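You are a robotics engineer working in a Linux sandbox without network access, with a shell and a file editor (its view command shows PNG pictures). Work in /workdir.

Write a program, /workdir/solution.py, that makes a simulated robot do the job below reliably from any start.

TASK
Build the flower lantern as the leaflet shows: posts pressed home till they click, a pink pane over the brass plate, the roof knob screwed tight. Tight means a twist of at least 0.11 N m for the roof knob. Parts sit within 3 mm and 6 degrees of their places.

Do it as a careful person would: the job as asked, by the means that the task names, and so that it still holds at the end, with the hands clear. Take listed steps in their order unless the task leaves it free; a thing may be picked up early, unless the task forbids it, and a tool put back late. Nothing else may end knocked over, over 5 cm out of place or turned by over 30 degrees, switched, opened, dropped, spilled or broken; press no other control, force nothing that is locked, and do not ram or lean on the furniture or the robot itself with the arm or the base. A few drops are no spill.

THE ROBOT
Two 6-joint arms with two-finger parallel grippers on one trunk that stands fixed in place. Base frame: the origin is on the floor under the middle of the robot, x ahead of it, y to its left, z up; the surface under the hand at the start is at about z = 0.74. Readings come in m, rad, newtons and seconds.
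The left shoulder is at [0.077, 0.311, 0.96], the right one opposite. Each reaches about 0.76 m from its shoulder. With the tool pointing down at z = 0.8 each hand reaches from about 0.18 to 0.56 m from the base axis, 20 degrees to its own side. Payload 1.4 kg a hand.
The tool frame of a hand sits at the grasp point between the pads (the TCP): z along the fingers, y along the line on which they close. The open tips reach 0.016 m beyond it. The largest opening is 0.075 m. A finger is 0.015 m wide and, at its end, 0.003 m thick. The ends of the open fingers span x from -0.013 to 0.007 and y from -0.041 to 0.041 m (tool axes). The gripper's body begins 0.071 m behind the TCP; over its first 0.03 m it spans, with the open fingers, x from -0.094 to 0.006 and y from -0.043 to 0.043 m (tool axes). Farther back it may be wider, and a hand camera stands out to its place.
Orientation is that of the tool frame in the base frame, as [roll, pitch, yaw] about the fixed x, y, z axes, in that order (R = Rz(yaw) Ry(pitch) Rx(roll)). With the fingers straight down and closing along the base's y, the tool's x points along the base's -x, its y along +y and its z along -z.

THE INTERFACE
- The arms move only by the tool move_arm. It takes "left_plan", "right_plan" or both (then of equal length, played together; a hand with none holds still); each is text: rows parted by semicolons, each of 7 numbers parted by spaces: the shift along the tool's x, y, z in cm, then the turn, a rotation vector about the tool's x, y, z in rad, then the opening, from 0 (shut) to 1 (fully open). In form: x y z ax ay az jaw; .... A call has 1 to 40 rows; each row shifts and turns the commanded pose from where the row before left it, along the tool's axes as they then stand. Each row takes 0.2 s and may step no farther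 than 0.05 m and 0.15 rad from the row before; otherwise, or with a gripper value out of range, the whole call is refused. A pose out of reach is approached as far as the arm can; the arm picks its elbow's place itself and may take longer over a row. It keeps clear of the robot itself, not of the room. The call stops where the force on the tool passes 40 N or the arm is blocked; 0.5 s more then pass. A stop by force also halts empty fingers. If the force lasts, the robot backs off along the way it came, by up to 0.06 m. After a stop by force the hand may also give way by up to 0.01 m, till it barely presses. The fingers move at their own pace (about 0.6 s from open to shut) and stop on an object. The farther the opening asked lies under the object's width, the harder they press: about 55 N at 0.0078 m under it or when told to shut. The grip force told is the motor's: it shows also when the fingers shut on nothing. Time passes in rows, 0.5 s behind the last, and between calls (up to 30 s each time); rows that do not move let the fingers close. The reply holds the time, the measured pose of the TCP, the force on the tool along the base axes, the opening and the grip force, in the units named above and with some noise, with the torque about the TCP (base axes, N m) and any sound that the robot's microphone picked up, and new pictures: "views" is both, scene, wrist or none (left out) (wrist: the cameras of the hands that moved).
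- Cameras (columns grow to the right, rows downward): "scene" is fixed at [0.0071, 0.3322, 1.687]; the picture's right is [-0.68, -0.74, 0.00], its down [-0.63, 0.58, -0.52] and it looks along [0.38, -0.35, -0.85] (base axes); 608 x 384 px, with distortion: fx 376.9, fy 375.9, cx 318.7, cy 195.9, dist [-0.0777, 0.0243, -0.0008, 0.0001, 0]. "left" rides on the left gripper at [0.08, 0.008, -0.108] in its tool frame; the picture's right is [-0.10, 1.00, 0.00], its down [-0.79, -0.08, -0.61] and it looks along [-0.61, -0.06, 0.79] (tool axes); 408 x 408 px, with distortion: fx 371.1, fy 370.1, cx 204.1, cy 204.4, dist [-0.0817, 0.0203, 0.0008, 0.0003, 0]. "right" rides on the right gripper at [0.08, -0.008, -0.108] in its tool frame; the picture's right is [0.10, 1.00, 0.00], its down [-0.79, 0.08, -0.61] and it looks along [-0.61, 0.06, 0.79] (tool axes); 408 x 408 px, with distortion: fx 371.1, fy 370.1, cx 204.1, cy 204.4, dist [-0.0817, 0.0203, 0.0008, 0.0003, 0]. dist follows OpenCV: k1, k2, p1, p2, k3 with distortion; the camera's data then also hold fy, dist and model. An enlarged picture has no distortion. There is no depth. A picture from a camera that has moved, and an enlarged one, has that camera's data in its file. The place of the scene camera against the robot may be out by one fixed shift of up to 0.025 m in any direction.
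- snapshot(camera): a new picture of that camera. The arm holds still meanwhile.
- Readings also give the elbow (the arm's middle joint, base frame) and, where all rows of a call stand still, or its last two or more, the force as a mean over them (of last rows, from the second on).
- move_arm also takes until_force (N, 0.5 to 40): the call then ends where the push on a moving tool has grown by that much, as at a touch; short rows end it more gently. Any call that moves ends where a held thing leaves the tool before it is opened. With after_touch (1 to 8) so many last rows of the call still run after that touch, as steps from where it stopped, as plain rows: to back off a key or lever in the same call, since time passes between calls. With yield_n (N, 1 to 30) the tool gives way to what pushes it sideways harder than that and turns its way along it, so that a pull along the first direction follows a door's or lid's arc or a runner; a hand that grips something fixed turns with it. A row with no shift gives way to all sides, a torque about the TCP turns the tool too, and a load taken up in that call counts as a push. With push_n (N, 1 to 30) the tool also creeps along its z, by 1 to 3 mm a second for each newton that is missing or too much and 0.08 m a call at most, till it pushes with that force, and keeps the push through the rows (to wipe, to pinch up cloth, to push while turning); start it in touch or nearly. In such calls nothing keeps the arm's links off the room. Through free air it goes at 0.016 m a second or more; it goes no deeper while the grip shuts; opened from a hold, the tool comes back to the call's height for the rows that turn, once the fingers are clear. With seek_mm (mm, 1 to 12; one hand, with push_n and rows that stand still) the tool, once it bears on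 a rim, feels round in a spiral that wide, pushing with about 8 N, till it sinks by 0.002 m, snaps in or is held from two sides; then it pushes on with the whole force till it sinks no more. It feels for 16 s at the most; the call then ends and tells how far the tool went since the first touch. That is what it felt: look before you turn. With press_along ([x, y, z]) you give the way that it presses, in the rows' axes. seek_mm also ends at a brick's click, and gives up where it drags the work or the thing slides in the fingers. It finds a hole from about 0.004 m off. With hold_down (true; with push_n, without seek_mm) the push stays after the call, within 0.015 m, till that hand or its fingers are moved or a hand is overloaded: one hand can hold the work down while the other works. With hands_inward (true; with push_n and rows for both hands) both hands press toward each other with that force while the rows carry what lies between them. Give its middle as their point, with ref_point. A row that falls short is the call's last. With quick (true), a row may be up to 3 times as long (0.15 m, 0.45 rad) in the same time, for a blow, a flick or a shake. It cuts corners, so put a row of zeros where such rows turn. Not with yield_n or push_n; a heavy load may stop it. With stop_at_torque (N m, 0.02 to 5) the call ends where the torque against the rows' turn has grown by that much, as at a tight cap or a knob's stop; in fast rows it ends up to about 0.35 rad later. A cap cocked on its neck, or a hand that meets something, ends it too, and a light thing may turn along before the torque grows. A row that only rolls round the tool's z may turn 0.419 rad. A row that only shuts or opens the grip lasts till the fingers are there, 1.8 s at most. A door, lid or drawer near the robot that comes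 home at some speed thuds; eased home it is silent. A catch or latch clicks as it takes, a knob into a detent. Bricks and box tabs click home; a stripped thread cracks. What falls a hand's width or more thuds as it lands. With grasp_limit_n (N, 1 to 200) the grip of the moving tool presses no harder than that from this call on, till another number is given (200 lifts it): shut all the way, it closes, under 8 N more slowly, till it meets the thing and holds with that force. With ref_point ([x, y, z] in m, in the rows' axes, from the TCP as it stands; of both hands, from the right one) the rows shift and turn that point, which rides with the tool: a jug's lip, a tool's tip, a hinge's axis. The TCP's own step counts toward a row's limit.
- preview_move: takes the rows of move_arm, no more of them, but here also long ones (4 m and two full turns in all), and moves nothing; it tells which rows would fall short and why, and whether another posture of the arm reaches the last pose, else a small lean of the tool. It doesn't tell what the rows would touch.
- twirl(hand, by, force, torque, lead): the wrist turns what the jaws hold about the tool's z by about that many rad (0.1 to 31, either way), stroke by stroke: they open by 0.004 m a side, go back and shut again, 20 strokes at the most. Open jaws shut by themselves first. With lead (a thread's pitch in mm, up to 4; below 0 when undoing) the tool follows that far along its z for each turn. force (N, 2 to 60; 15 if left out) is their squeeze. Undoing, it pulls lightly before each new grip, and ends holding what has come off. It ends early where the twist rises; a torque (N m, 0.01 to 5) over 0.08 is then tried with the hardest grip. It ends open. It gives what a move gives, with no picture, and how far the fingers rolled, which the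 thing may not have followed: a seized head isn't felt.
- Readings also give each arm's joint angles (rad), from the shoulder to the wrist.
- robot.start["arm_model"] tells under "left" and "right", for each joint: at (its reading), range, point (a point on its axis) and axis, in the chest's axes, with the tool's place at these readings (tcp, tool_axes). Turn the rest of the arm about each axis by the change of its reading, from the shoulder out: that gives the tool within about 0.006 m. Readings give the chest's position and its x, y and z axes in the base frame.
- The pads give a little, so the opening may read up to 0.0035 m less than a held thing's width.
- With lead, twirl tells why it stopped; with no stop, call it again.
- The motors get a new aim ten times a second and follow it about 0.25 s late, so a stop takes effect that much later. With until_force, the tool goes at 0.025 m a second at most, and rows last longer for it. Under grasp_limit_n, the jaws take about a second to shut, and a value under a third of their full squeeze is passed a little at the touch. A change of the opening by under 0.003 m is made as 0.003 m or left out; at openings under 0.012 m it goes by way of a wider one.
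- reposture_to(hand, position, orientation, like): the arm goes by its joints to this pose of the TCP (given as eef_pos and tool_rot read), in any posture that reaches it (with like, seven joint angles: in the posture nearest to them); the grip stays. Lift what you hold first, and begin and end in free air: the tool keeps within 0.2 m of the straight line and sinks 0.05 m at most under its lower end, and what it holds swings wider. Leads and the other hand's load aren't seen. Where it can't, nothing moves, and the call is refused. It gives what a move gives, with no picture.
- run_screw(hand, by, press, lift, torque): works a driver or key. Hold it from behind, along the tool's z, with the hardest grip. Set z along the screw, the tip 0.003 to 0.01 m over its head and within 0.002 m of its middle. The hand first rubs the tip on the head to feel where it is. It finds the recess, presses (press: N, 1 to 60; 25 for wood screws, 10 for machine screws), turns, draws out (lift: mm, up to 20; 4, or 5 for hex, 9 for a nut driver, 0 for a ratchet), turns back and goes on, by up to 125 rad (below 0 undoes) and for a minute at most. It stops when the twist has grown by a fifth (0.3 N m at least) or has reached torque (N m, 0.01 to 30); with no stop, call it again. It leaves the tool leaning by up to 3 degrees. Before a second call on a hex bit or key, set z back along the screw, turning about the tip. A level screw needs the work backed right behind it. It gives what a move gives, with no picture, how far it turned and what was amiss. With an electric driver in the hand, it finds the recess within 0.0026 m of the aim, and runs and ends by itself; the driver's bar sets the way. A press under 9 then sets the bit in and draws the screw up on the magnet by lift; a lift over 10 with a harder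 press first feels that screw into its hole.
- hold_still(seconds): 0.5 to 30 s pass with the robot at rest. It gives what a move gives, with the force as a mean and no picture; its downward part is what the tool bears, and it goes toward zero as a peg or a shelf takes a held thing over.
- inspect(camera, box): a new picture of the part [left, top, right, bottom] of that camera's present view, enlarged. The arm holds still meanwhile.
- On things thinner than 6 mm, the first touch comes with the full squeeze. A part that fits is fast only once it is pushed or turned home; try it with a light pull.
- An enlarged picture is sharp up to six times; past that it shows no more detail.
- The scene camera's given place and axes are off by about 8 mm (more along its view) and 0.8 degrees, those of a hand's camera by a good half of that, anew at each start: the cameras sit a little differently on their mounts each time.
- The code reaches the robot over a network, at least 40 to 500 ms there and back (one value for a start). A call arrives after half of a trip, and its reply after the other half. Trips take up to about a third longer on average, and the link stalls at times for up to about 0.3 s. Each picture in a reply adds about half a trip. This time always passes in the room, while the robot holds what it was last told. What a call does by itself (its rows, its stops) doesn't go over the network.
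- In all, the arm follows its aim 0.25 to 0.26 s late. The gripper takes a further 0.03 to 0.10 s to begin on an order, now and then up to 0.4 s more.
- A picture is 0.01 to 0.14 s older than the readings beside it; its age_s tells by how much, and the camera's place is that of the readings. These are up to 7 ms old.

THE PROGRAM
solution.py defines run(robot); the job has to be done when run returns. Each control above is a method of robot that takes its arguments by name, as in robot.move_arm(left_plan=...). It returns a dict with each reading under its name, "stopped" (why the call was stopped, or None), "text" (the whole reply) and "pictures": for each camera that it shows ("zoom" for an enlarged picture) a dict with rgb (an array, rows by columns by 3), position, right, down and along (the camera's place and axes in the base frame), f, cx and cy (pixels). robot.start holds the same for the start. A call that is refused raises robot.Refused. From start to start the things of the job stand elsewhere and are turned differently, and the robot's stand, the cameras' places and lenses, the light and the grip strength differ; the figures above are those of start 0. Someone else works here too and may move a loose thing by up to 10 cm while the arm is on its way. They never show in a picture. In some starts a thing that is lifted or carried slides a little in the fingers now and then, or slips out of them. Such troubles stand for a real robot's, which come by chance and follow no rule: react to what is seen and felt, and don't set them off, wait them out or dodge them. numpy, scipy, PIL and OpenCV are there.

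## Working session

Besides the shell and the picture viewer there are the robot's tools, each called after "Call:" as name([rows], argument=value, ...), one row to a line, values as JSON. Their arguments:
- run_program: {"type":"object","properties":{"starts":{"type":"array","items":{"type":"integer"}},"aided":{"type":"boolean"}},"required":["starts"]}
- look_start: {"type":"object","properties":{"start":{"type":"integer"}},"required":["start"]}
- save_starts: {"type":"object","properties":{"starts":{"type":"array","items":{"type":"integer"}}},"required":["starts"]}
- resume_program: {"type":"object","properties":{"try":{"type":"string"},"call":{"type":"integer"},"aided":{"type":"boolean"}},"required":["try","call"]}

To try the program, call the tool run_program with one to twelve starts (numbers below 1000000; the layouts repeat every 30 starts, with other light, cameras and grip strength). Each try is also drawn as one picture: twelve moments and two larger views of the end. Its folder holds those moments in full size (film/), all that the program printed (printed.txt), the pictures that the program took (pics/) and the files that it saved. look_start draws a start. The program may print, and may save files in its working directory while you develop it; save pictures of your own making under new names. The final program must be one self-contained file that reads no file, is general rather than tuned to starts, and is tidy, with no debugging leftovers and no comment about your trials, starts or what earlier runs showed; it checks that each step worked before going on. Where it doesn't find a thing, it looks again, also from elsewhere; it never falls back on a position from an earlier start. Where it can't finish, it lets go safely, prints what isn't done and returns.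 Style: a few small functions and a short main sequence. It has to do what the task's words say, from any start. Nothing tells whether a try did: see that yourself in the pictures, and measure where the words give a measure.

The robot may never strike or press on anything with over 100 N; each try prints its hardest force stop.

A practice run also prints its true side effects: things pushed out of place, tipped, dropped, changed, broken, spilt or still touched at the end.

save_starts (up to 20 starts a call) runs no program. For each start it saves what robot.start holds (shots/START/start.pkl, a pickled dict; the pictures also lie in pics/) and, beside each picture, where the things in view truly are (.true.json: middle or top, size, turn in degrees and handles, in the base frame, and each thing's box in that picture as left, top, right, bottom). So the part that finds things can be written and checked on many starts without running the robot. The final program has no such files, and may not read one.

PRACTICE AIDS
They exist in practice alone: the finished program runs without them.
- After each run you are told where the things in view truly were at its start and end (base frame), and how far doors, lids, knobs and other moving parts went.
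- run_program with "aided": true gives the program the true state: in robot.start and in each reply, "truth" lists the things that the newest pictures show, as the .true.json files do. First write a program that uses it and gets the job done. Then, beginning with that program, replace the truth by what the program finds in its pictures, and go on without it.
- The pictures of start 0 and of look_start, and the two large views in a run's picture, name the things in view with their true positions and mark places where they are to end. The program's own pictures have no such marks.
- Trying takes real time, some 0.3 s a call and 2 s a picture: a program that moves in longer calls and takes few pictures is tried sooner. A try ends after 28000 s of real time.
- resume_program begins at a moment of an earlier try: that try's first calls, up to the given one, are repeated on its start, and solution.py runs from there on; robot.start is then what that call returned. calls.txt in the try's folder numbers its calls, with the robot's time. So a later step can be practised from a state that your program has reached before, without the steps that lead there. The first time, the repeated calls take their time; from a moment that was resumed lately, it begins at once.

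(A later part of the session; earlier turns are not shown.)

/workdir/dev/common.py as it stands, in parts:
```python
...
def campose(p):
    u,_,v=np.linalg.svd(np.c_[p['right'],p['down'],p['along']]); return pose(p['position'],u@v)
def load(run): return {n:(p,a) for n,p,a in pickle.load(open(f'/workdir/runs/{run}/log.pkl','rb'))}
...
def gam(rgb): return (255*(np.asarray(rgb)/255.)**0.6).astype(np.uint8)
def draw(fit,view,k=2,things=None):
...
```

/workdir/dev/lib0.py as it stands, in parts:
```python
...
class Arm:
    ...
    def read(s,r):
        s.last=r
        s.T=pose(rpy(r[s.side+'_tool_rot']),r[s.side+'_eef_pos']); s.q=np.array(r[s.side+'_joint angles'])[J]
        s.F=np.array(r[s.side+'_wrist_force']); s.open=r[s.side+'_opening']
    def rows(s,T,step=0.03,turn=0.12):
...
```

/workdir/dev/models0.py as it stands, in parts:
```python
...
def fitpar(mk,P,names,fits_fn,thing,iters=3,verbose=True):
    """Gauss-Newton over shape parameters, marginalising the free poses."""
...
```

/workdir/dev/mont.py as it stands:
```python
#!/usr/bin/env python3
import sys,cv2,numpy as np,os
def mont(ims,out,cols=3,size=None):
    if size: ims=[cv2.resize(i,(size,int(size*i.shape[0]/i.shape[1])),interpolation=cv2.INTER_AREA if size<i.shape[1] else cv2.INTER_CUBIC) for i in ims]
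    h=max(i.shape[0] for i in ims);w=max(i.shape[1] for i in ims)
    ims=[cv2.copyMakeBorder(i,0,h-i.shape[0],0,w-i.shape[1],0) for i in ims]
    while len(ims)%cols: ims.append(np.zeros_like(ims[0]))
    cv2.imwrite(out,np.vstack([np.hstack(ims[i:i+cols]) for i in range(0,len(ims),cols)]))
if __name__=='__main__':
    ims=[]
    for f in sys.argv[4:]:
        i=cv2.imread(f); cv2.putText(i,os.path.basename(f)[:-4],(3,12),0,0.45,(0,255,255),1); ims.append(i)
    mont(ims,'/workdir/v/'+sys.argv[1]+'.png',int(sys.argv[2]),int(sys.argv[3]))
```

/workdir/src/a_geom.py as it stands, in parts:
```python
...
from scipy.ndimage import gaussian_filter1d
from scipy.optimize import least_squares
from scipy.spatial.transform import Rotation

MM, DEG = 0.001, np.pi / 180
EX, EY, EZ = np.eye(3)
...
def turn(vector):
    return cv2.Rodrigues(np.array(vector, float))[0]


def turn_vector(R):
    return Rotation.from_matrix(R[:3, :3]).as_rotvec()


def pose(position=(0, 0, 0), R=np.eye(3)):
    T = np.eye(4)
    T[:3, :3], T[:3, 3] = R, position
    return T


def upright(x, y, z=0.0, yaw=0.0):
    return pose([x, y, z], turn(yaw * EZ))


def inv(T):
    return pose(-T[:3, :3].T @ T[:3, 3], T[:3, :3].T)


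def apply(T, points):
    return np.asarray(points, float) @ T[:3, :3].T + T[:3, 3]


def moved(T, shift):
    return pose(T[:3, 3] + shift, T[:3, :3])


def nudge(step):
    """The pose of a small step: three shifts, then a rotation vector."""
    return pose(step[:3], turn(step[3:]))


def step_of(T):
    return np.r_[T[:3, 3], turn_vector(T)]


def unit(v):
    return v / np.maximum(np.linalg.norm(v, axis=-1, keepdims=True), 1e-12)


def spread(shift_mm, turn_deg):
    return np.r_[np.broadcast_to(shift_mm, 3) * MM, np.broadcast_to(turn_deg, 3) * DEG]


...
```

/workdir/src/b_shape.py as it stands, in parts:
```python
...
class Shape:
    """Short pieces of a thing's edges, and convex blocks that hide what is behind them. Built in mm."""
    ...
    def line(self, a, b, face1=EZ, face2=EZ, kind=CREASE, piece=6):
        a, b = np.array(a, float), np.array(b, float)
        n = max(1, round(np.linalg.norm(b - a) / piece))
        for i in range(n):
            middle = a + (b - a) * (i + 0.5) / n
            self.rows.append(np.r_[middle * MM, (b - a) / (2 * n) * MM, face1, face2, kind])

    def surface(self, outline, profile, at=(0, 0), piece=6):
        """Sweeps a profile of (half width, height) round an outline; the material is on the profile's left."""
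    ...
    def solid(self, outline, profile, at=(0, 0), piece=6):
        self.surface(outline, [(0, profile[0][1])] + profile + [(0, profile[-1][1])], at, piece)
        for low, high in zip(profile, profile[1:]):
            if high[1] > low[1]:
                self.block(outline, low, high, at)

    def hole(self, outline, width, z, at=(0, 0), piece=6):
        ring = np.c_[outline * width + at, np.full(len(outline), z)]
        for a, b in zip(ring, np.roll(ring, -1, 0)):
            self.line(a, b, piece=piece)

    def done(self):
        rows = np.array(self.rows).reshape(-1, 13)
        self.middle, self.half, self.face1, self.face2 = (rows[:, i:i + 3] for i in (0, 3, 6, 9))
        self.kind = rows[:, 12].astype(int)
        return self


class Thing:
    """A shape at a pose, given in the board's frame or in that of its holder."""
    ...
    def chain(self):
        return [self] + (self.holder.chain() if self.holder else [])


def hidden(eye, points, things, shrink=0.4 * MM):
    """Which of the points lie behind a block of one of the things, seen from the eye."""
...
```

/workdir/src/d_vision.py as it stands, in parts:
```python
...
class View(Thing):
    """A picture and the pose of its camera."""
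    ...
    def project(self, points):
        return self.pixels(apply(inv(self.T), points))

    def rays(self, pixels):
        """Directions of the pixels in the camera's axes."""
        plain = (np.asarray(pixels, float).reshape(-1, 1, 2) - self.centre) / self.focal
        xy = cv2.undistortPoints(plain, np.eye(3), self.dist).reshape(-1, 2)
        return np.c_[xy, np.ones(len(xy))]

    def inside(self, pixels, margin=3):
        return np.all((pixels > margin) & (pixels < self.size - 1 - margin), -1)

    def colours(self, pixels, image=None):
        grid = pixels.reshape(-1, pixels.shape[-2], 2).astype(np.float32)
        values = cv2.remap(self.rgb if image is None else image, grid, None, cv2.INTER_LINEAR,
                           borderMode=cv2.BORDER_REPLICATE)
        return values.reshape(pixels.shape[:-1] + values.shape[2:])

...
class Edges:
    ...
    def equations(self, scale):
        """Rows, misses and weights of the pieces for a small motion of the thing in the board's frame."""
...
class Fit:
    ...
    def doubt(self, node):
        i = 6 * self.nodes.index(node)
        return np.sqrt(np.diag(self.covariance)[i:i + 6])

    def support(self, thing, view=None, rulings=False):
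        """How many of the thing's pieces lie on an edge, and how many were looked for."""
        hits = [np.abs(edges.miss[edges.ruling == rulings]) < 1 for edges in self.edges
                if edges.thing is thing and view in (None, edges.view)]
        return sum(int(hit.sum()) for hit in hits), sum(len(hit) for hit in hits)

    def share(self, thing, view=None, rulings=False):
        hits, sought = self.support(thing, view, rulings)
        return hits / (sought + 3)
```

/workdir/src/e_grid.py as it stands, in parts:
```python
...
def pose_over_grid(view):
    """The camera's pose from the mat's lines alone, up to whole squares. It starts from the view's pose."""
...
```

View /workdir/v/m.png

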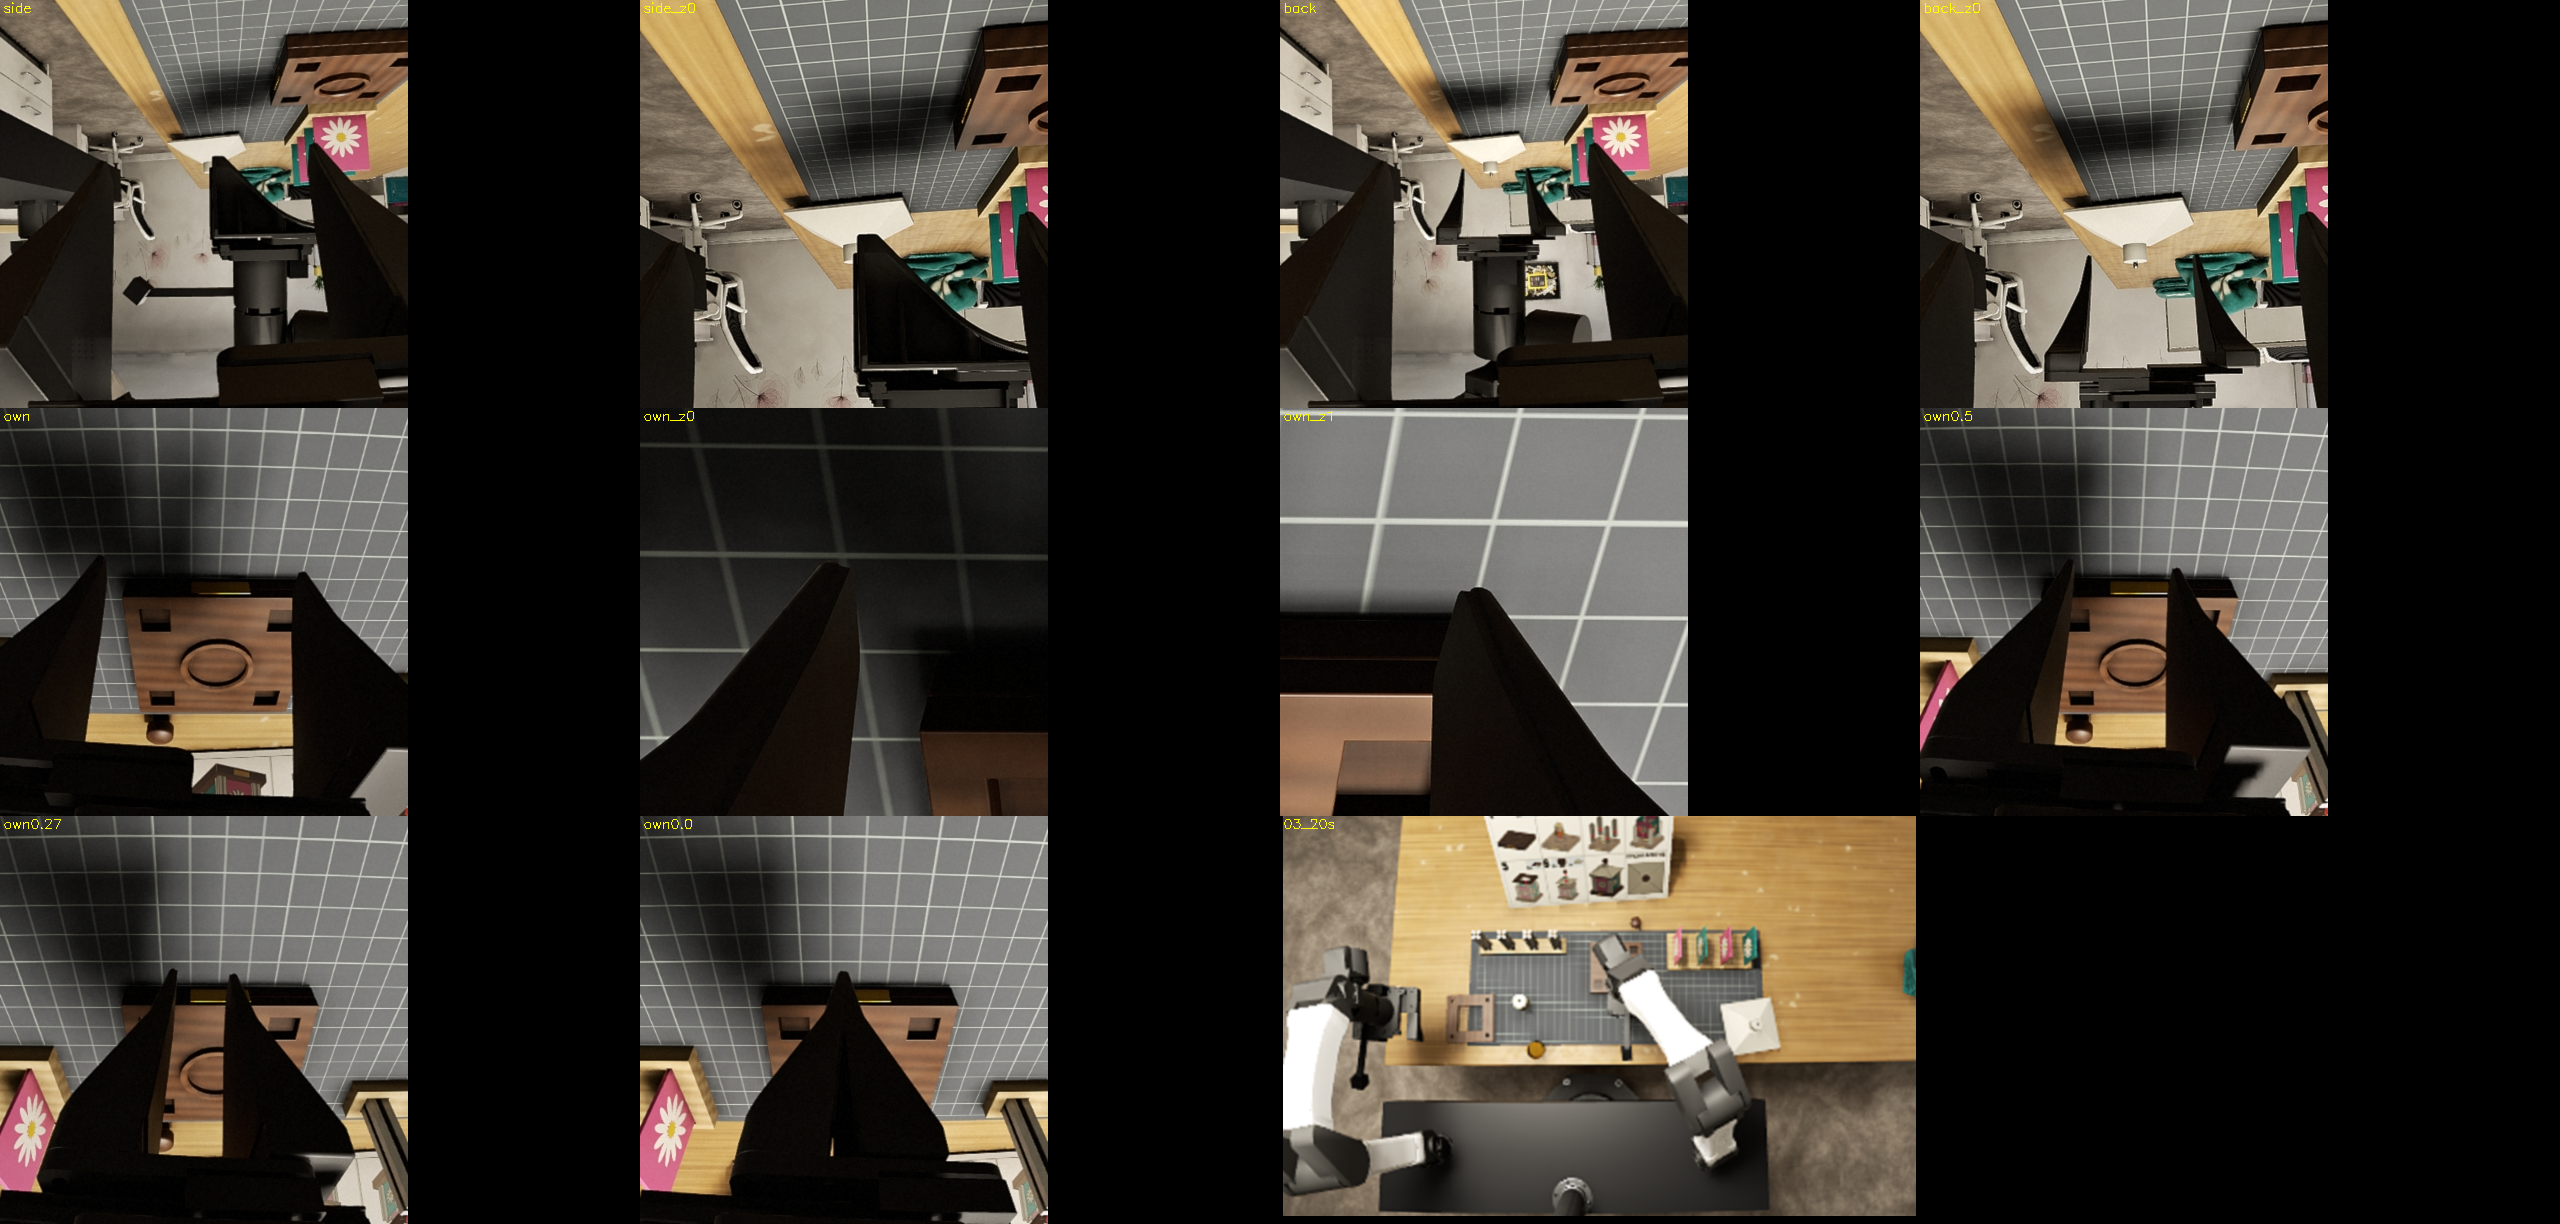

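```bash
cd /workdir/dev
sed -i 's/^MM, DEG = 0.001, np.pi \/ 180/MM, DEG, GAMMA = 0.001, np.pi \/ 180, 2.2/' ../src/a_geom.py
cat > t8.py <<'EOF'
exec(open('common.py').read()); exec(open('models0.py').read())
def rpy(v): return Rotation.from_euler('xyz',v).as_matrix()
L=load('008_start22')
p,a=L['own0.5']; M=inv(a[0])@campose(p); print(M, a[2])
S=[]
for s in range(30):
    d=pickle.load(open(f'../shots/{s}/start.pkl','rb'))
    for side in('left','right'):
        p=d['pictures'][side]; M=inv(pose(d[side+'_eef_pos'],rpy(d[side+'_tool_rot'])))@campose(p)
        S.append((side,p,M))
for side in('left','right'):
    print(side,np.mean([step_of(M) for s,p,M in S if s==side],0)*1000,np.std([step_of(M) for s,p,M in S if s==side],0)*1000)
L=load('007_start22'); mx=np.max([p['rgb'] for n,(p,a) in L.items() if n.startswith('right')],0); p,a=L['right02']; v=View(p,inv(a[0])@campose(p))
g=mx.mean(2)<70
for row in range(146,330,12):
    t=np.flatnonzero(np.diff(g[row].astype(int)))+.5
    out=[]
    for u in t:
        r=v.rays([u,row])[0]@v.T[:3,:3].T; o=v.T[:3,3]
        a_=o+r*(0.007-o[0])/r[0]; y=0.0375*np.sign(u-204); b_=o+r*(y-o[1])/r[1]
        out.append(f'{u:.0f}: x7{(a_*1000)[1:].round(0)} y{(b_*1000)[[0,2]].round(0)}')
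    print(row,' | '.join(out[:4]))
cv2.imwrite('../v/a.png',cv2.resize(gam(mx)[120:,:,::-1],None,fx=2,fy=2))
EOF
python3 t8.py
```

```text
[[ 0.1  -0.79 -0.61  0.08]
 [ 1.    0.08  0.06 -0.01]
 [ 0.   -0.61  0.79 -0.11]
 [ 0.    0.    0.    1.  ]] 0.0381
left [  79.81    7.7  -107.91 -496.2  -547.94 1601.99] [0.89 0.77 0.17 1.46 1.01 0.96]
right [  79.73   -7.88 -108.54 -533.29 -484.1  1415.43] [0.41 0.39 0.19 1.32 1.22 1.  ]
146 
158 88: x7[-43.   8.] y[ 19. -11.] | 106: x7[-37.   9.] y[ 6. 10.]
170 80: x7[-44.  -1.] y[ 20. -20.] | 106: x7[-35.   1.] y[ 1. 10.] | 296: x7[35. 12.] y[ 2. 19.] | 310: x7[40. 13.] y[11.  6.]
182 70: x7[-45.  -8.] y[ 22. -29.] | 106: x7[-34.  -7.] y[-3.  8.] | 294: x7[32.  3.] y[-3. 19.] | 318: x7[41.  4.] y[13. -4.]
194 56: x7[-48. -15.] y[ 25. -39.] | 104: x7[-33. -13.] y[-6.  3.] | 292: x7[30. -5.] y[-7. 16.] | 326: x7[43. -3.] y[ 14. -14.]
206 40: x7[-50. -22.] y[ 29. -48.] | 102: x7[-32. -19.] y[-9.  0.] | 292: x7[ 28. -12.] y[-11.  13.] | 336: x7[ 44. -10.] y[ 16. -22.]
218 26: x7[-52. -28.] y[ 31. -55.] | 102: x7[-31. -25.] y[-13.  -2.] | 292: x7[ 27. -18.] y[-14.   9.] | 346: x7[ 46. -16.] y[ 19. -31.]
230 10: x7[-55. -33.] y[ 34. -61.] | 100: x7[-31. -30.] y[-15.  -7.] | 292: x7[ 26. -24.] y[-18.   5.] | 360: x7[ 49. -21.] y[ 21. -39.]
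242 98: x7[-30. -35.] y[-17. -11.] | 292: x7[ 25. -29.] y[-20.  -0.] | 372: x7[ 51. -27.] y[ 23. -45.]
254 96: x7[-30. -40.] y[-19. -15.] | 292: x7[ 24. -34.] y[-23.  -3.] | 384: x7[ 53. -32.] y[ 25. -51.]
266 94: x7[-29. -44.] y[-21. -19.] | 292: x7[ 23. -39.] y[-26.  -7.] | 396: x7[ 55. -36.] y[ 27. -56.]
278 92: x7[-29. -48.] y[-23. -22.] | 292: x7[ 23. -43.] y[-28. -12.]
290 90: x7[-28. -52.] y[-27. -25.] | 292: x7[ 22. -47.] y[-31. -15.]
302 88: x7[-28. -55.] y[-28. -29.] | 292: x7[ 21. -51.] y[-34. -19.]
314 14: x7[-43. -60.] y[ 19. -68.] | 14: x7[-43. -60.] y[ 19. -68.] | 86: x7[-27. -58.] y[-30. -33.] | 292: x7[ 20. -55.] y[-36. -23.]
326 8: x7[-43. -63.] y[ 19. -71.] | 86: x7[-27. -62.] y[-33. -35.] | 294: x7[ 20. -58.] y[-38. -27.] | 358: x7[ 36. -57.] y[  5. -56.]
```

View /workdir/v/a.png

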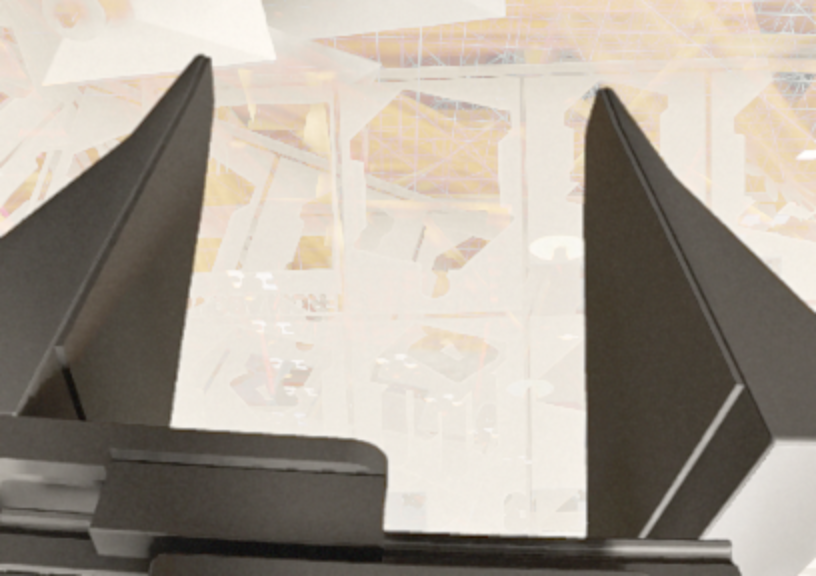

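```bash
cd /workdir/dev; cat > t9.py <<'EOF'
exec(open('common.py').read()); exec(open('models0.py').read())
def rpy(v): return Rotation.from_euler('xyz',v).as_matrix()
FP=dict(p0=40.5,p1=45.5,p1z=-12,p2=54,q1=-6,q2=-35,q1y=37.5,q2y=38.5,tip=16,q1z=16)
def mk(P):
    s=Shape(); toward=unit(np.array([1,0,-1.]))
    for g in(-1,1):
        pts=np.array([[7,P['p2'],-36],[7,P['p1'],P['p1z']],[7,P['p0'],P['tip']],[7,37.5,P['tip']],[P['q1'],P['q1y'],P['q1z']],[P['q2'],P['q2y'],-26]])*[1,g,1]
        for a,b,n in zip(pts,pts[1:],(8,8,1,4,14)): s.line(a,b,toward,toward,piece=np.linalg.norm(b-a)/n)
    return s.done()
F=Thing(mk(FP),np.eye(4)); S=[]
for s in range(30):
    d=pickle.load(open(f'../shots/{s}/start.pkl','rb'))
    for side in('left','right'):
        p=d['pictures'][side]; M=inv(pose(d[side+'_eef_pos'],rpy(d[side+'_tool_rot'])))@campose(p)
        p=dict(p); p['rgb']=np.clip(p['rgb'],30,80)
        v=View(p,M); v.M=M; S.append(v)
rad=[(30,12,4)]
fits=lambda:[Fit([v],[F],{v:spread(4,.4)},radii=rad[0],expected={v:v.M}) for v in S]
fs=fits(); print([f.support(F)[0] for f in fs])
rad[0]=(4,2)
for k in range(3):
    fitpar(mk,FP,['p0','p1','p1z','p2','q1','q2','q1y','q2y'],fits,F,2)
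    fs=fits(); print([f.support(F)[0] for f in fs])
    G=[v for v,f in zip(S,fs) if f.share(F)>0.6]
    E=np.array([step_of(v.M@inv(v.local))/spread(1,1) for v in G]); print(len(G),E.mean(0),E.std(0))
print(fs[0].doubt(S[0])/spread(1,1))
mont([draw(fs[i],S[i])[240:700] for i in (0,1,7,12)],'../v/m.png',2,600)
EOF
python3 t9.py
```

```text
[42, 40, 47, 49, 43, 41, 40, 47, 48, 39, 51, 44, 45, 46, 49, 40, 53, 43, 45, 42, 44, 39, 53, 41, 41, 43, 44, 47, 43, 44, 45, 50, 49, 53, 45, 39, 47, 48, 46, 47, 49, 47, 43, 46, 44, 48, 50, 43, 45, 54, 46, 44, 45, 50, 49, 44, 50, 49, 48, 45]
p0=40.17(0.08) p1=44.96(0.10) p1z=-11.04(0.25) p2=55.09(0.10) q1=-6.61(0.32) q2=-41.42(0.63) q1y=37.72(0.10) q2y=39.17(0.15)
[65, 65, 68, 63, 63, 64, 63, 65, 67, 65, 64, 62, 70, 65, 70, 59, 66, 66, 67, 68, 68, 63, 69, 60, 67, 65, 68, 66, 64, 65, 66, 68, 64, 66, 67, 61, 65, 65, 67, 64, 65, 67, 69, 65, 67, 66, 70, 68, 68, 68, 67, 64, 65, 65, 64, 67, 70, 65, 66, 66]
60 [-0.11 -0.59 -1.85 -0.06 -0.22  0.07] [4.12 2.43 4.55 0.24 0.22 0.19]
p0=40.14(0.07) p1=44.88(0.08) p1z=-10.80(0.21) p2=55.30(0.09) q1=-6.70(0.25) q2=-42.98(0.65) q1y=37.73(0.07) q2y=39.40(0.15)
[66, 65, 67, 62, 64, 64, 67, 64, 67, 67, 66, 63, 70, 66, 69, 62, 66, 66, 68, 69, 69, 64, 69, 63, 66, 67, 68, 65, 66, 66, 67, 68, 65, 67, 68, 63, 67, 65, 67, 65, 66, 67, 69, 68, 68, 67, 70, 68, 68, 67, 67, 66, 66, 65, 65, 68, 70, 65, 66, 67]
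60 [-0.04 -0.59 -2.12 -0.05 -0.13  0.08] [4.12 2.43 4.55 0.25 0.23 0.2 ]
p0=40.16(0.07) p1=44.90(0.08) p1z=-10.73(0.21) p2=55.39(0.09) q1=-6.78(0.25) q2=-43.31(0.67) q1y=37.75(0.07) q2y=39.50(0.15)
[66, 66, 67, 62, 65, 64, 67, 64, 67, 67, 67, 63, 70, 66, 69, 62, 66, 66, 68, 68, 69, 63, 69, 63, 66, 67, 68, 66, 66, 66, 66, 68, 65, 68, 68, 63, 67, 65, 67, 64, 64, 67, 69, 68, 68, 68, 70, 69, 68, 67, 67, 67, 66, 64, 65, 68, 70, 65, 65, 67]
60 [-0.09 -0.59 -2.09 -0.05 -0.09  0.08] [4.12 2.43 4.56 0.25 0.23 0.2 ]
[0.71 0.49 0.24 0.23 0.27 0.13]
```

View /workdir/v/m.png

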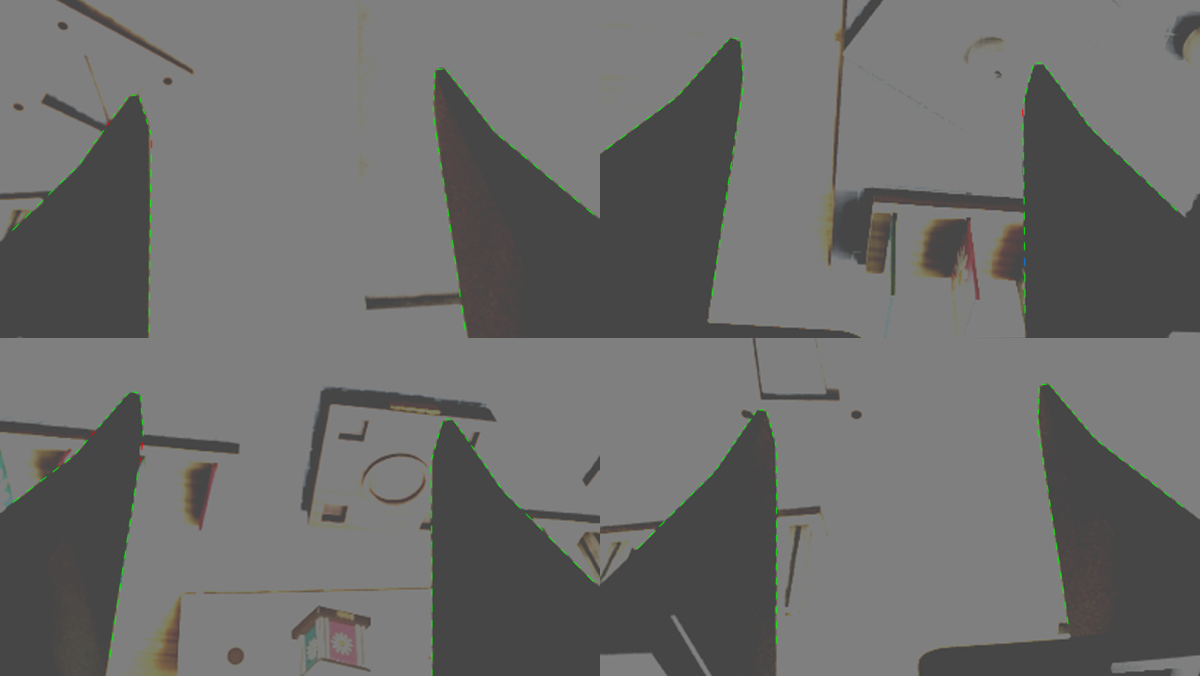

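```bash
cd /workdir/src; cat > c_kit.py <<'EOF'


# The board's frame has its origin on the mat under the middle of the lantern's base, x away from the robot.
GRID, GRID_START = 20 * MM, np.array([-185.15, -360.15]) * MM
MAT_MIDDLE, MAT_HALF, MAT_THICK = np.array([-45, 0]) * MM, np.array([150, 380]) * MM, 8 * MM
DECK, PITCH = 24 * MM, 45 * MM


def board_shape():
    s = Shape()
    for i in range(15):
        for j in range(37):
            corner = np.r_[GRID_START / MM + [20 * i, 20 * j], 0.1]
            for way in [EX] * (i < 14) + [EY] * (j < 36):
                s.line(corner + 3 * way, corner + 17 * way, kind=RULING, piece=20)
    s.solid(SQUARE * MAT_HALF / MM, [(1, -8), (1, 0)], MAT_MIDDLE / MM, piece=15)
    s.solid(SQUARE, [(65.8, 0), (65.8, 24)])
    for corner in SQUARE * PITCH / MM:
        s.hole(SQUARE, 10.75, 24, corner, piece=7)
    s.surface(ROUND, [(40, 24), (28.1, 24), (28.1, 30), (22.7, 30), (22.7, 24)], piece=9)
    s.solid(SQUARE * [20, 112], [(1, 0), (1, 14)], (60, 240), piece=9)
    s.solid(SQUARE * [48, 108], [(1, 0), (1, 17.7)], (43.2, -240.2), piece=9)
    return s.done()


def finger_outline():
    """The open fingers' outline as their own camera sees it, in the tool's frame."""
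    s, toward = Shape(), unit(EX - EZ)
    for side in (-1, 1):
        corners = np.array([[7, 55.4, -36], [7, 44.9, -10.7], [7, 40.2, 16], [7, 37.5, 16], [-6.8, 37.75, 16],
                            [-43.3, 39.5, -26]]) * [1, side, 1]
        for a, b in zip(corners, corners[1:]):
            s.line(a, b, toward, toward, piece=3.5)
    return s.done()


def hand_shape(opening, margin=2):
    """The hand as blocks that hide things, a little larger than it is."""
    s = Shape()
    pieces = [[[x, side * (opening / MM / 2 + y), z] for z, back, thick in levels for x in (7, back) for y in (0, thick)]
              for side in (-1, 1) for levels in zip(FINGER, FINGER[1:])]
    pieces += [[[x, y, z] for x in xs for y in (-half, half) for z in zs]
               for xs, half, zs in (((-96, 8), 55, (-101, -60)), ((-76, -12), 32, (-260, -101)))]
    for piece in pieces:
        planes = np.unique(ConvexHull(np.array(piece) * MM).equations.round(6), axis=0)
        s.blocks.append((planes[:, :3], margin * MM - planes[:, 3]))
    return s.done()


# Along a finger: height in the tool's z, the x of its sloping edge, and its thickness.
FINGER = [(16, -8, 3), (-11, -31, 7.5), (-36, -54, 18), (-60, -94, 30)]
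EOF
sed -i 's/^from scipy.optimize import least_squares$/from scipy.spatial import ConvexHull/' a_geom.py
cat > f_chain.py <<'EOF'


# ---------------------------------------------------------------- the arms

JOINTS = [0, 1, 3, 4, 5, 6]


def hand_pose(position, yaw, tilt):
    """Fingers down, then tilted forward about the closing line, then turned about the vertical."""
    return pose(position, turn(yaw * EZ) @ turn(-tilt * EY) @ np.diag([-1.0, 1, -1]))


class Chain:
    """The joints of one arm, in the robot's frame."""

    def __init__(self, start, side):
        model = start["arm_model"][side]
        chest = pose(start["chest position"], Rotation.from_matrix(np.transpose(start["chest axes"])).as_matrix())
        self.zero, self.range = np.array(model["at"])[JOINTS], np.array(model["range"])[JOINTS]
        self.points = apply(chest, np.array(model["point"])[JOINTS])
        self.axes = unit(np.array(model["axis"])[JOINTS] @ chest[:3, :3].T)
        self.tool = chest @ pose(model["tcp"], Rotation.from_matrix(np.transpose(model["tool_axes"])).as_matrix())
        self.usable = self.range + [0.05, -0.05]
        self.usable[2, 0] = 0.48

    def forward(self, angles):
        """The tool's pose, and a point on each joint's axis with that axis."""
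        R, shift, points, axes = np.eye(3), np.zeros(3), np.empty((6, 3)), np.empty((6, 3))
        for i, angle in enumerate(angles - self.zero):
            points[i], axes[i] = R @ self.points[i] + shift, R @ self.axes[i]
            R = R @ turn(self.axes[i] * angle)
            shift = points[i] - R @ self.points[i]
        return pose(shift, R) @ self.tool, points, axes

    def solve(self, goal):
        """Joint angles for a pose of the tool, and whether they reach it well inside their ranges."""
        toward = goal[:2, 3] - 0.17 * goal[:2, 2] - 0.04 * goal[:2, 0] - self.points[0, :2]
        angles = np.array([np.arctan2(toward[1], toward[0]) * self.axes[0, 2], 0.6, 1.4, 0.8, 1.57, 0])
        for _ in range(25):
            T, points, axes = self.forward(angles)
            miss = np.r_[goal[:3, 3] - T[:3, 3], 0.2 * cv2.Rodrigues(goal[:3, :3] @ T[:3, :3].T)[0].ravel()]
            if miss @ miss < 0.3e-3 ** 2:
                return angles, True
            J = np.c_[np.cross(axes, T[:3, 3] - points), 0.2 * axes].T
            step = J.T @ np.linalg.solve(J @ J.T + 2e-5 * np.eye(6), miss)
            before, angles = angles, np.clip(angles + step * min(1, 0.7 / np.abs(step).max()), *self.usable.T)
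            if np.abs(angles - before).max() < 2e-4:
                break
        return angles, False


class Calibration:
    """A Kalman filter for where the tool truly is on the board, given the motors' readings.

    Its state: the joints' zero errors (6), their play (6), the sag of three joints under the arm's weight (3),
    an offset of the tool (6) and an offset of the board (6).
    """
    PLAY = np.array([0.12, 0.08, 0.08, 0.15, 0.25, 0.25]) * DEG

    def __init__(self, chain, board):
        self.chain, self.board, self.state = chain, board, np.zeros(27)
        self.P = np.diag(np.r_[np.array([0.6, 0.8, 0.8, 2, 2, 3.5]) * DEG, self.PLAY, [1 * DEG] * 3,
                               spread(1.5, 0.5), spread([150, 250, 10], [0.2, 0.2, 3])] ** 2)

    def predict(self, angles, reading, state=None):
        state = self.state if state is None else state
        T, points, axes = self.chain.forward(angles)
        weights = np.array([points[1] + points[2], points[2] + points[3], points[4] + T[:3, 3]]) / 2
        load = [np.cross(weights[i:] - points[i + 1], -EZ).sum(0) @ axes[i + 1] for i in range(3)]
        true = angles + state[:6] + state[6:12] + np.r_[0, 1.3 * state[12:15] * load, 0, 0]
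        return nudge(state[21:]) @ self.board @ self.chain.forward(true)[0] @ inv(T) @ reading @ nudge(state[15:21])

    def slopes(self, angles, reading):
        back = inv(self.predict(angles, reading))
        return np.array([step_of(back @ self.predict(angles, reading, self.state + 1e-5 * one))
                         for one in np.eye(27)]).T / 1e-5

    def doubt(self, angles, reading):
        H = self.slopes(angles, reading)
        return np.sqrt(np.diag(H @ self.P @ H.T))

    def travelled(self, change):
        kept = np.ones(27)
        kept[6:12] = np.exp(-np.abs(change) / (1.0 * DEG) - 0.05)
        self.state, self.P = self.state * kept, self.P * np.outer(kept, kept)
        self.P[6:12, 6:12] += np.diag(self.PLAY ** 2 * (1 - kept[6:12] ** 2))

    def learn(self, angles, reading, seen, covariance):
        noise, before = 2 * covariance + np.diag(spread(0.15, 0.04) ** 2), self.state
        for _ in range(2):
            H = self.slopes(angles, reading)
            gain = self.P @ H.T @ np.linalg.inv(H @ self.P @ H.T + noise)
            miss = step_of(inv(self.predict(angles, reading)) @ seen)
            self.state = before + gain @ (miss + H @ (self.state - before))
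        self.P = (np.eye(27) - gain @ H) @ self.P
        self.P = (self.P + self.P.T) / 2
EOF
cat >> e_grid.py <<'EOF'


def edge_field(view):
    """Per pixel, how surely an edge passes, as a vector at twice its normal's angle. The mat's lines are left out."""
    image = cv2.GaussianBlur(np.log(cv2.morphologyEx(view.rgb, cv2.MORPH_OPEN, np.ones((4, 4))) + 25), (0, 0), 0.8)
    gx, gy = (cv2.Sobel(image, cv2.CV_32F, *order, scale=1 / 8) for order in ((1, 0), (0, 1)))
    xx, yy, xy = (cv2.GaussianBlur(a.sum(2), (0, 0), 1.5) for a in (gx * gx, gy * gy, gx * gy))
    return np.dstack([xx - yy, 2 * xy]) / (xx + yy + 0.002)[..., None]


def edge_scores(view, shape, T, shifts, others, most=400):
    """For the shape at pose T plus each shift: its pieces' summed agreement with the picture, and their number."""
    field, index = edge_field(view), np.flatnonzero(shape.kind != RULING)
    index = index[::1 + len(index) // most]
    columns, rows = np.meshgrid(*(np.arange(2, size, 4) for size in view.size))
    reach = apply(view.T, 0.16 * view.rays(np.dstack([columns, rows])))
    clear = ~hidden(view.T[:3, 3], reach, others).reshape(rows.shape)
    clear = cv2.resize(clear.astype(np.float32), tuple(view.size))
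    points = apply(T, shape.middle[index]) + shifts[:, None]
    toward = view.T[:3, 3] - points
    a, b = ((toward * (face[index] @ T[:3, :3].T)).sum(2) for face in (shape.face1, shape.face2))
    facing = np.select([shape.kind[index] == OUTLINE, shape.kind[index] == CORNER],
                       [a * b < 0, np.minimum(a, b) > 0], np.maximum(a, b) > 0)
    pixels = view.project(points)
    way = unit(view.project(points + shape.half[index] @ T[:3, :3].T) - pixels)
    counted = facing * view.inside(pixels) * view.colours(pixels, clear)
    doubled = np.dstack([way[..., 1] ** 2 - way[..., 0] ** 2, -2 * way[..., 0] * way[..., 1]])
    return (counted * (view.colours(pixels, field) * doubled).sum(2)).sum(1), counted.sum(1)
EOF
cat > g_arm.py <<'EOF'


def camera_pose(picture):
    axes = np.c_[picture["right"], picture["down"], picture["along"]]
    return pose(picture["position"], Rotation.from_matrix(axes).as_matrix())


class Arm(Thing):
    """One arm. As a thing it is the hand, at its best known pose on the board."""

    def __init__(self, robot, side):
        super().__init__(None, np.eye(4), name=side)
        self.robot, self.side, self.sign = robot, side, 1 if side == "left" else -1
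        self.chain_model = Chain(robot.start, side)
        self.calibration = Calibration(self.chain_model, upright(-0.47, 0, -0.748))
        self.angles, self.jaw, self.held = np.array(robot.start[side + "_joint angles"])[JOINTS], 1.0, None
        self.read(robot.start)
        self.command = self.reading
        self.mount = inv(self.reading) @ camera_pose(robot.start["pictures"][side])

    def read(self, reply):
        side, angles = self.side, np.array(reply[self.side + "_joint angles"])[JOINTS]
        self.calibration.travelled(angles - self.angles)
        self.reply, self.angles = reply, angles
        self.reading = pose(reply[side + "_eef_pos"], Rotation.from_euler("xyz", reply[side + "_tool_rot"]).as_matrix())
        self.force, self.opening = np.array(reply[side + "_wrist_force"]), reply[side + "_opening"]
        self.shape = hand_shape(self.opening)
        self.local = self.calibration.predict(self.angles, self.reading)

    def reading_for(self, goal):
        """What the motors have to read for the tool to be truly at the goal."""
        reading = self.reading @ inv(self.local) @ goal
        angles, _ = self.chain_model.solve(reading)
        return reading @ inv(self.calibration.predict(angles, self.chain_model.forward(angles)[0])) \
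            @ goal @ inv(reading) @ self.chain_model.forward(angles)[0]

    def rows_to(self, command, stride=0.03, swing=0.11):
        shift, rotation = command[:3, 3] - self.command[:3, 3], turn_vector(inv(self.command) @ command)
        n = int(np.ceil(max(np.linalg.norm(shift) / stride, np.linalg.norm(rotation) / swing, 1e-3)))
        rows = [np.r_[100 * shift / n @ self.command[:3, :3] @ turn(rotation * i / n), rotation / n, self.jaw]
                for i in range(n)]
        self.command = command
        return rows

    def still(self, count=1):
        return [np.r_[np.zeros(6), self.jaw]] * count

    def send(self, rows, **options):
        """Plays the rows; returns why they were stopped, if they were."""
        for first in range(0, len(rows), 40):
            plan = "; ".join(" ".join(f"{value:.5f}" for value in row) for row in rows[first:first + 40])
            self.read(self.robot.move_arm(**{self.side + "_plan": plan}, **options))
            if self.reply["stopped"]:
                self.command = self.reading
                break
        return self.reply["stopped"]

    def go(self, *goals, stride=0.03):
        rows = [row for goal in goals for row in self.rows_to(self.reading_for(goal), stride)]
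        stopped = self.send(rows + self.still())
        self.command = self.command @ nudge(0.3 * step_of(inv(self.command) @ self.reading))
        return stopped

    def grip(self, opening, **options):
        self.jaw = float(np.clip(opening / 0.075, 0, 1))
        self.send(self.still(), **options)

    def view(self, box=None):
        if box is None:
            return View(self.robot.snapshot(camera=self.side)["pictures"][self.side], self.mount, self)
        return View(self.robot.inspect(camera=self.side, box=[int(v) for v in box])["pictures"]["zoom"], self.mount, self)

    def learn(self, fit):
        i = 6 * fit.nodes.index(self)
        self.calibration.learn(self.angles, self.reading, self.local, fit.covariance[i:i + 6, i:i + 6])

    def fit_mount(self, view):
        """Finds how the camera sits on the hand from the outline of the open fingers; tells whether it did."""
        picture = dict(rgb=np.clip(view.rgb, 30, 80), f=view.focal[0], fy=view.focal[1], cx=view.centre[0],
                       cy=view.centre[1], dist=view.dist)
        plain, fingers = View(picture, self.mount), Thing(finger_outline(), np.eye(4))
        fit = Fit([plain], [fingers], {plain: spread(4, 0.4)}, radii=(32, 12, 4, 2))
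        if fit.share(fingers) > 0.7:
            self.mount = view.local = plain.local
        return fit.share(fingers) > 0.7
EOF
cat > h_world.py <<'EOF'


class World:
    """What is known of the board and of the things on it."""

    def __init__(self, robot):
        self.robot, self.board, self.things = robot, Thing(board_shape(), np.eye(4), name="board"), []
        self.arms = [Arm(robot, "left"), Arm(robot, "right")]

    def blockers(self):
        return self.things + self.arms

    def find_board(self, arm, view, doubt):
        """Places the hand by the mat's lines, taking the whole squares that suit the board's other edges best."""
        expected, over_grid = arm.local, pose_over_grid(view)
        if over_grid is None:
            return False
        arm.local = over_grid @ inv(arm.mount)
        span = np.minimum(np.round(3 * np.linalg.norm(doubt[:3]) / GRID + 0.5), [7, 18])
        shifts = np.array([[i, j, 0] for i in np.arange(-span[0], span[0] + 1) for j in np.arange(-span[1], span[1] + 1)]) * GRID
        agreeing, counted = edge_scores(view, self.board.shape, np.eye(4), -shifts, [arm], most=1500)
        first, tried = arm.local, []
        for shift in shifts[np.argsort(0.3 * counted - agreeing)[:5]]:
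            arm.local = moved(first, shift)
            fit = Fit([view], [self.board], {arm: spread(8, 2)}, self.blockers(), radii=(4, 2.5))
            hits, sought = np.add(fit.support(self.board), fit.support(self.board, rulings=True))
            tried.append((hits - 0.4 * sought, arm.local))
        tried.sort(key=lambda entry: -entry[0])
        rivals = [score for score, T in tried if np.linalg.norm(T[:3, 3] - tried[0][1][:3, 3]) > 0.01]
        found = tried[0][0] > max([40] + [score + 20 for score in rivals])
        arm.local = tried[0][1] if found else expected
        return found

    def locate(self, arm, view):
        """Refines the hand's pose from a picture of its camera; tells whether the picture bore that out."""
        doubt = arm.calibration.doubt(arm.angles, arm.reading)
        if (doubt > spread(3, 0.8)).any() and not self.find_board(arm, view, doubt):
            return False
        expected = arm.local
        fit = Fit([view], [self.board], {arm: np.minimum(2 * doubt, spread(5, 1.5))}, self.blockers(), radii=(9, 4, 2))
        hits, sought = np.add(fit.support(self.board), fit.support(self.board, rulings=True))
        if hits < max(30, 0.45 * sought):
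            arm.local = expected
            return False
        arm.learn(fit)
        return True
EOF
cd ../dev; cat > build.py <<'EOF'
#!/usr/bin/env python3
"""build.py [extra files...]: src/*.py (+extras) -> solution.py"""
import sys,glob
open('/workdir/solution.py','w').write(''.join(open(f).read() for f in sorted(glob.glob('/workdir/src/*.py'))+['/workdir/dev/'+a for a in sys.argv[1:]]))
EOF
chmod +x build.py; cat > dbg.py <<'EOF'


import pickle, sys, time
np.set_printoptions(precision=2, suppress=True, linewidth=200)
_log = open('log.txt', 'w', buffering=1)
def log(*a): print(*a, file=_log)
def keep(name, view, **extra):
    cv2.imwrite(name + '.jpg', view.rgb[..., ::-1].astype(np.uint8), [1, 92])
    pic = dict(rgb=view.rgb.astype(np.uint8), f=view.focal[0], fy=view.focal[1], cx=view.centre[0], cy=view.centre[1], dist=view.dist)
    pickle.dump(dict(pic=pic, T=view.T, mount=view.local, opening=getattr(view.holder, 'opening', None), **extra), open(name + '.pkl', 'wb'))
def sd(T): return step_of(T) / spread(1, 1)
def truths(r):
    c = r['truth']; return c['things'] if isinstance(c, dict) else c
EOF
cat > x1.py <<'EOF'
def run(robot):
    W = World(robot); n = 0
    for arm in W.arms:
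        s = arm.sign
        arm.send(arm.rows_to(hand_pose([0.25, s * 0.42, 0.99], 0, 0)))
    for arm in W.arms:
        s = arm.sign; first = True
        for x, y, z, yaw, tilt in [(0.28, .12, .98, 0, 0), (0.25, .1, .98, 0, 0), (0.25, .28, .99, 0, 0), (0.25, .46, .99, 0, 0), (.42, .45, .96, -60, 5), (.44, .3, .96, -90, 5), (.42, .12, .96, -90, 10)]:
            arm.send(arm.rows_to(hand_pose([x, s * y, z], s * yaw * DEG, tilt * DEG)) + arm.still())
            v = arm.view()
            if first: log('mount', arm.fit_mount(v)); first = False
            T0 = arm.T; d = arm.calibration.doubt(arm.angles, arm.reading) / spread(1, 1); t = time.time()
            ok = W.locate(arm, v)
            log(arm.side, ok, sd(inv(T0) @ arm.T), d, round(time.time() - t, 1))
            keep(f'{arm.side}{n:02d}', v, ok=ok); n += 1
        arm.send(arm.rows_to(hand_pose([0.25, s * 0.42, 0.99], 0, 0)))
        log('board', arm.calibration.state[21:] / spread(1, 1))
EOF
./build.py dbg.py x1.py
```

```text
(no output)
```

Call:
run_program(starts=[18,28])

```text
start 18: the program ran to its end; ended at 51 s after 32 calls; force stops 0; side effects: none; picture: runs/009_start18/film.png
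truly, at the start (base frame, m): candle cup middle [0.607, -0.212, 0.756], turned -153.0 degrees; battery candle middle [0.386, -0.211, 0.778], turned -77.0 degrees; flower pane middle [0.536, -0.352, 0.797], turned 0.0 degrees; flower pane middle [0.536, -0.412, 0.797], turned 0.0 degrees; flower pane middle [0.536, -0.532, 0.797], turned 0.0 degrees; flower pane middle [0.536, -0.472, 0.797], turned 0.0 degrees; top frame middle [0.381, 0.159, 0.753], turned -99.0 degrees; lantern roof middle [0.387, -0.528, 0.783], turned -91.0 degrees; lantern post middle [0.553, 0.13, 0.807], turned -90.0 degrees; lantern post middle [0.553, 0.07, 0.807], turned -90.0 degrees; lantern post middle [0.553, 0.01, 0.807], turned -90.0 degrees; lantern post middle [0.553, -0.05, 0.807], turned -90.0 degrees; roof knob middle [0.367, -0.368, 0.762], turned 61.0 degrees; lantern base middle [0.493, -0.2, 0.763], turned -90.0 degrees; work board middle [0.448, -0.2, 0.753], turned -90.0 degrees
truly, at the end (base frame, m): battery candle middle [0.386, -0.211, 0.778], turned -77.0 degrees; flower pane middle [0.536, -0.352, 0.797], turned 0.0 degrees; flower pane middle [0.536, -0.412, 0.797], turned 0.0 degrees; flower pane middle [0.536, -0.532, 0.797], turned 0.0 degrees; flower pane middle [0.536, -0.472, 0.797], turned 0.0 degrees; top frame middle [0.381, 0.159, 0.753], turned -99.0 degrees; lantern roof middle [0.387, -0.528, 0.783], turned -91.0 degrees; lantern post middle [0.553, 0.13, 0.807], turned -90.0 degrees; lantern post middle [0.553, 0.07, 0.807], turned -90.0 degrees; lantern post middle [0.553, 0.01, 0.807], turned -90.0 degrees; lantern post middle [0.553, -0.05, 0.807], turned -90.0 degrees; roof knob middle [0.367, -0.368, 0.762], turned 61.0 degrees; work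 board middle [0.448, -0.2, 0.753], turned -90.0 degrees; lantern base middle [0.493, -0.2, 0.763], turned -90.0 degrees

start 28: the program ran to its end; ended at 47 s after 32 calls; force stops 0; side effects: none; picture: runs/009_start28/film.png
truly, at the start (base frame, m): candle cup middle [0.233, 0.02, 0.755], turned 58.0 degrees; battery candle middle [0.25, 0.151, 0.778], turned -112.0 degrees; flower pane middle [0.486, -0.052, 0.797], turned 0.0 degrees; flower pane middle [0.486, -0.112, 0.797], turned 0.0 degrees; flower pane middle [0.486, -0.232, 0.797], turned 0.0 degrees; flower pane middle [0.486, -0.172, 0.797], turned 0.0 degrees; top frame middle [0.329, 0.455, 0.753], turned 110.0 degrees; lantern roof middle [0.309, -0.225, 0.783], turned 112.0 degrees; lantern post middle [0.503, 0.43, 0.807], turned -90.0 degrees; lantern post middle [0.503, 0.37, 0.807], turned -90.0 degrees; lantern post middle [0.503, 0.31, 0.807], turned -90.0 degrees; lantern post middle [0.503, 0.25, 0.807], turned -90.0 degrees; roof knob middle [0.315, -0.088, 0.762], turned 42.0 degrees; lantern base middle [0.443, 0.1, 0.763], turned -90.0 degrees; work board middle [0.398, 0.1, 0.753], turned -90.0 degrees
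truly, at the end (base frame, m): candle cup middle [0.233, 0.02, 0.755], turned 58.0 degrees; battery candle middle [0.25, 0.151, 0.778], turned -112.0 degrees; flower pane middle [0.486, -0.052, 0.797], turned 0.0 degrees; flower pane middle [0.486, -0.112, 0.797], turned 0.0 degrees; flower pane middle [0.486, -0.232, 0.797], turned 0.0 degrees; flower pane middle [0.486, -0.172, 0.797], turned 0.0 degrees; top frame middle [0.329, 0.455, 0.753], turned 110.0 degrees; lantern roof middle [0.309, -0.225, 0.783], turned 112.0 degrees; lantern post middle [0.503, 0.43, 0.807], turned -90.0 degrees; lantern post middle [0.503, 0.37, 0.807], turned -90.0 degrees; lantern post middle [0.503, 0.31, 0.807], turned -90.0 degrees; lantern post middle [0.503, 0.25, 0.807], turned -90.0 degrees; roof knob middle [0.315, -0.088, 0.762], turned 42.0 degrees; lantern base middle [0.443, 0.1, 0.763], turned -90.0 degrees
```

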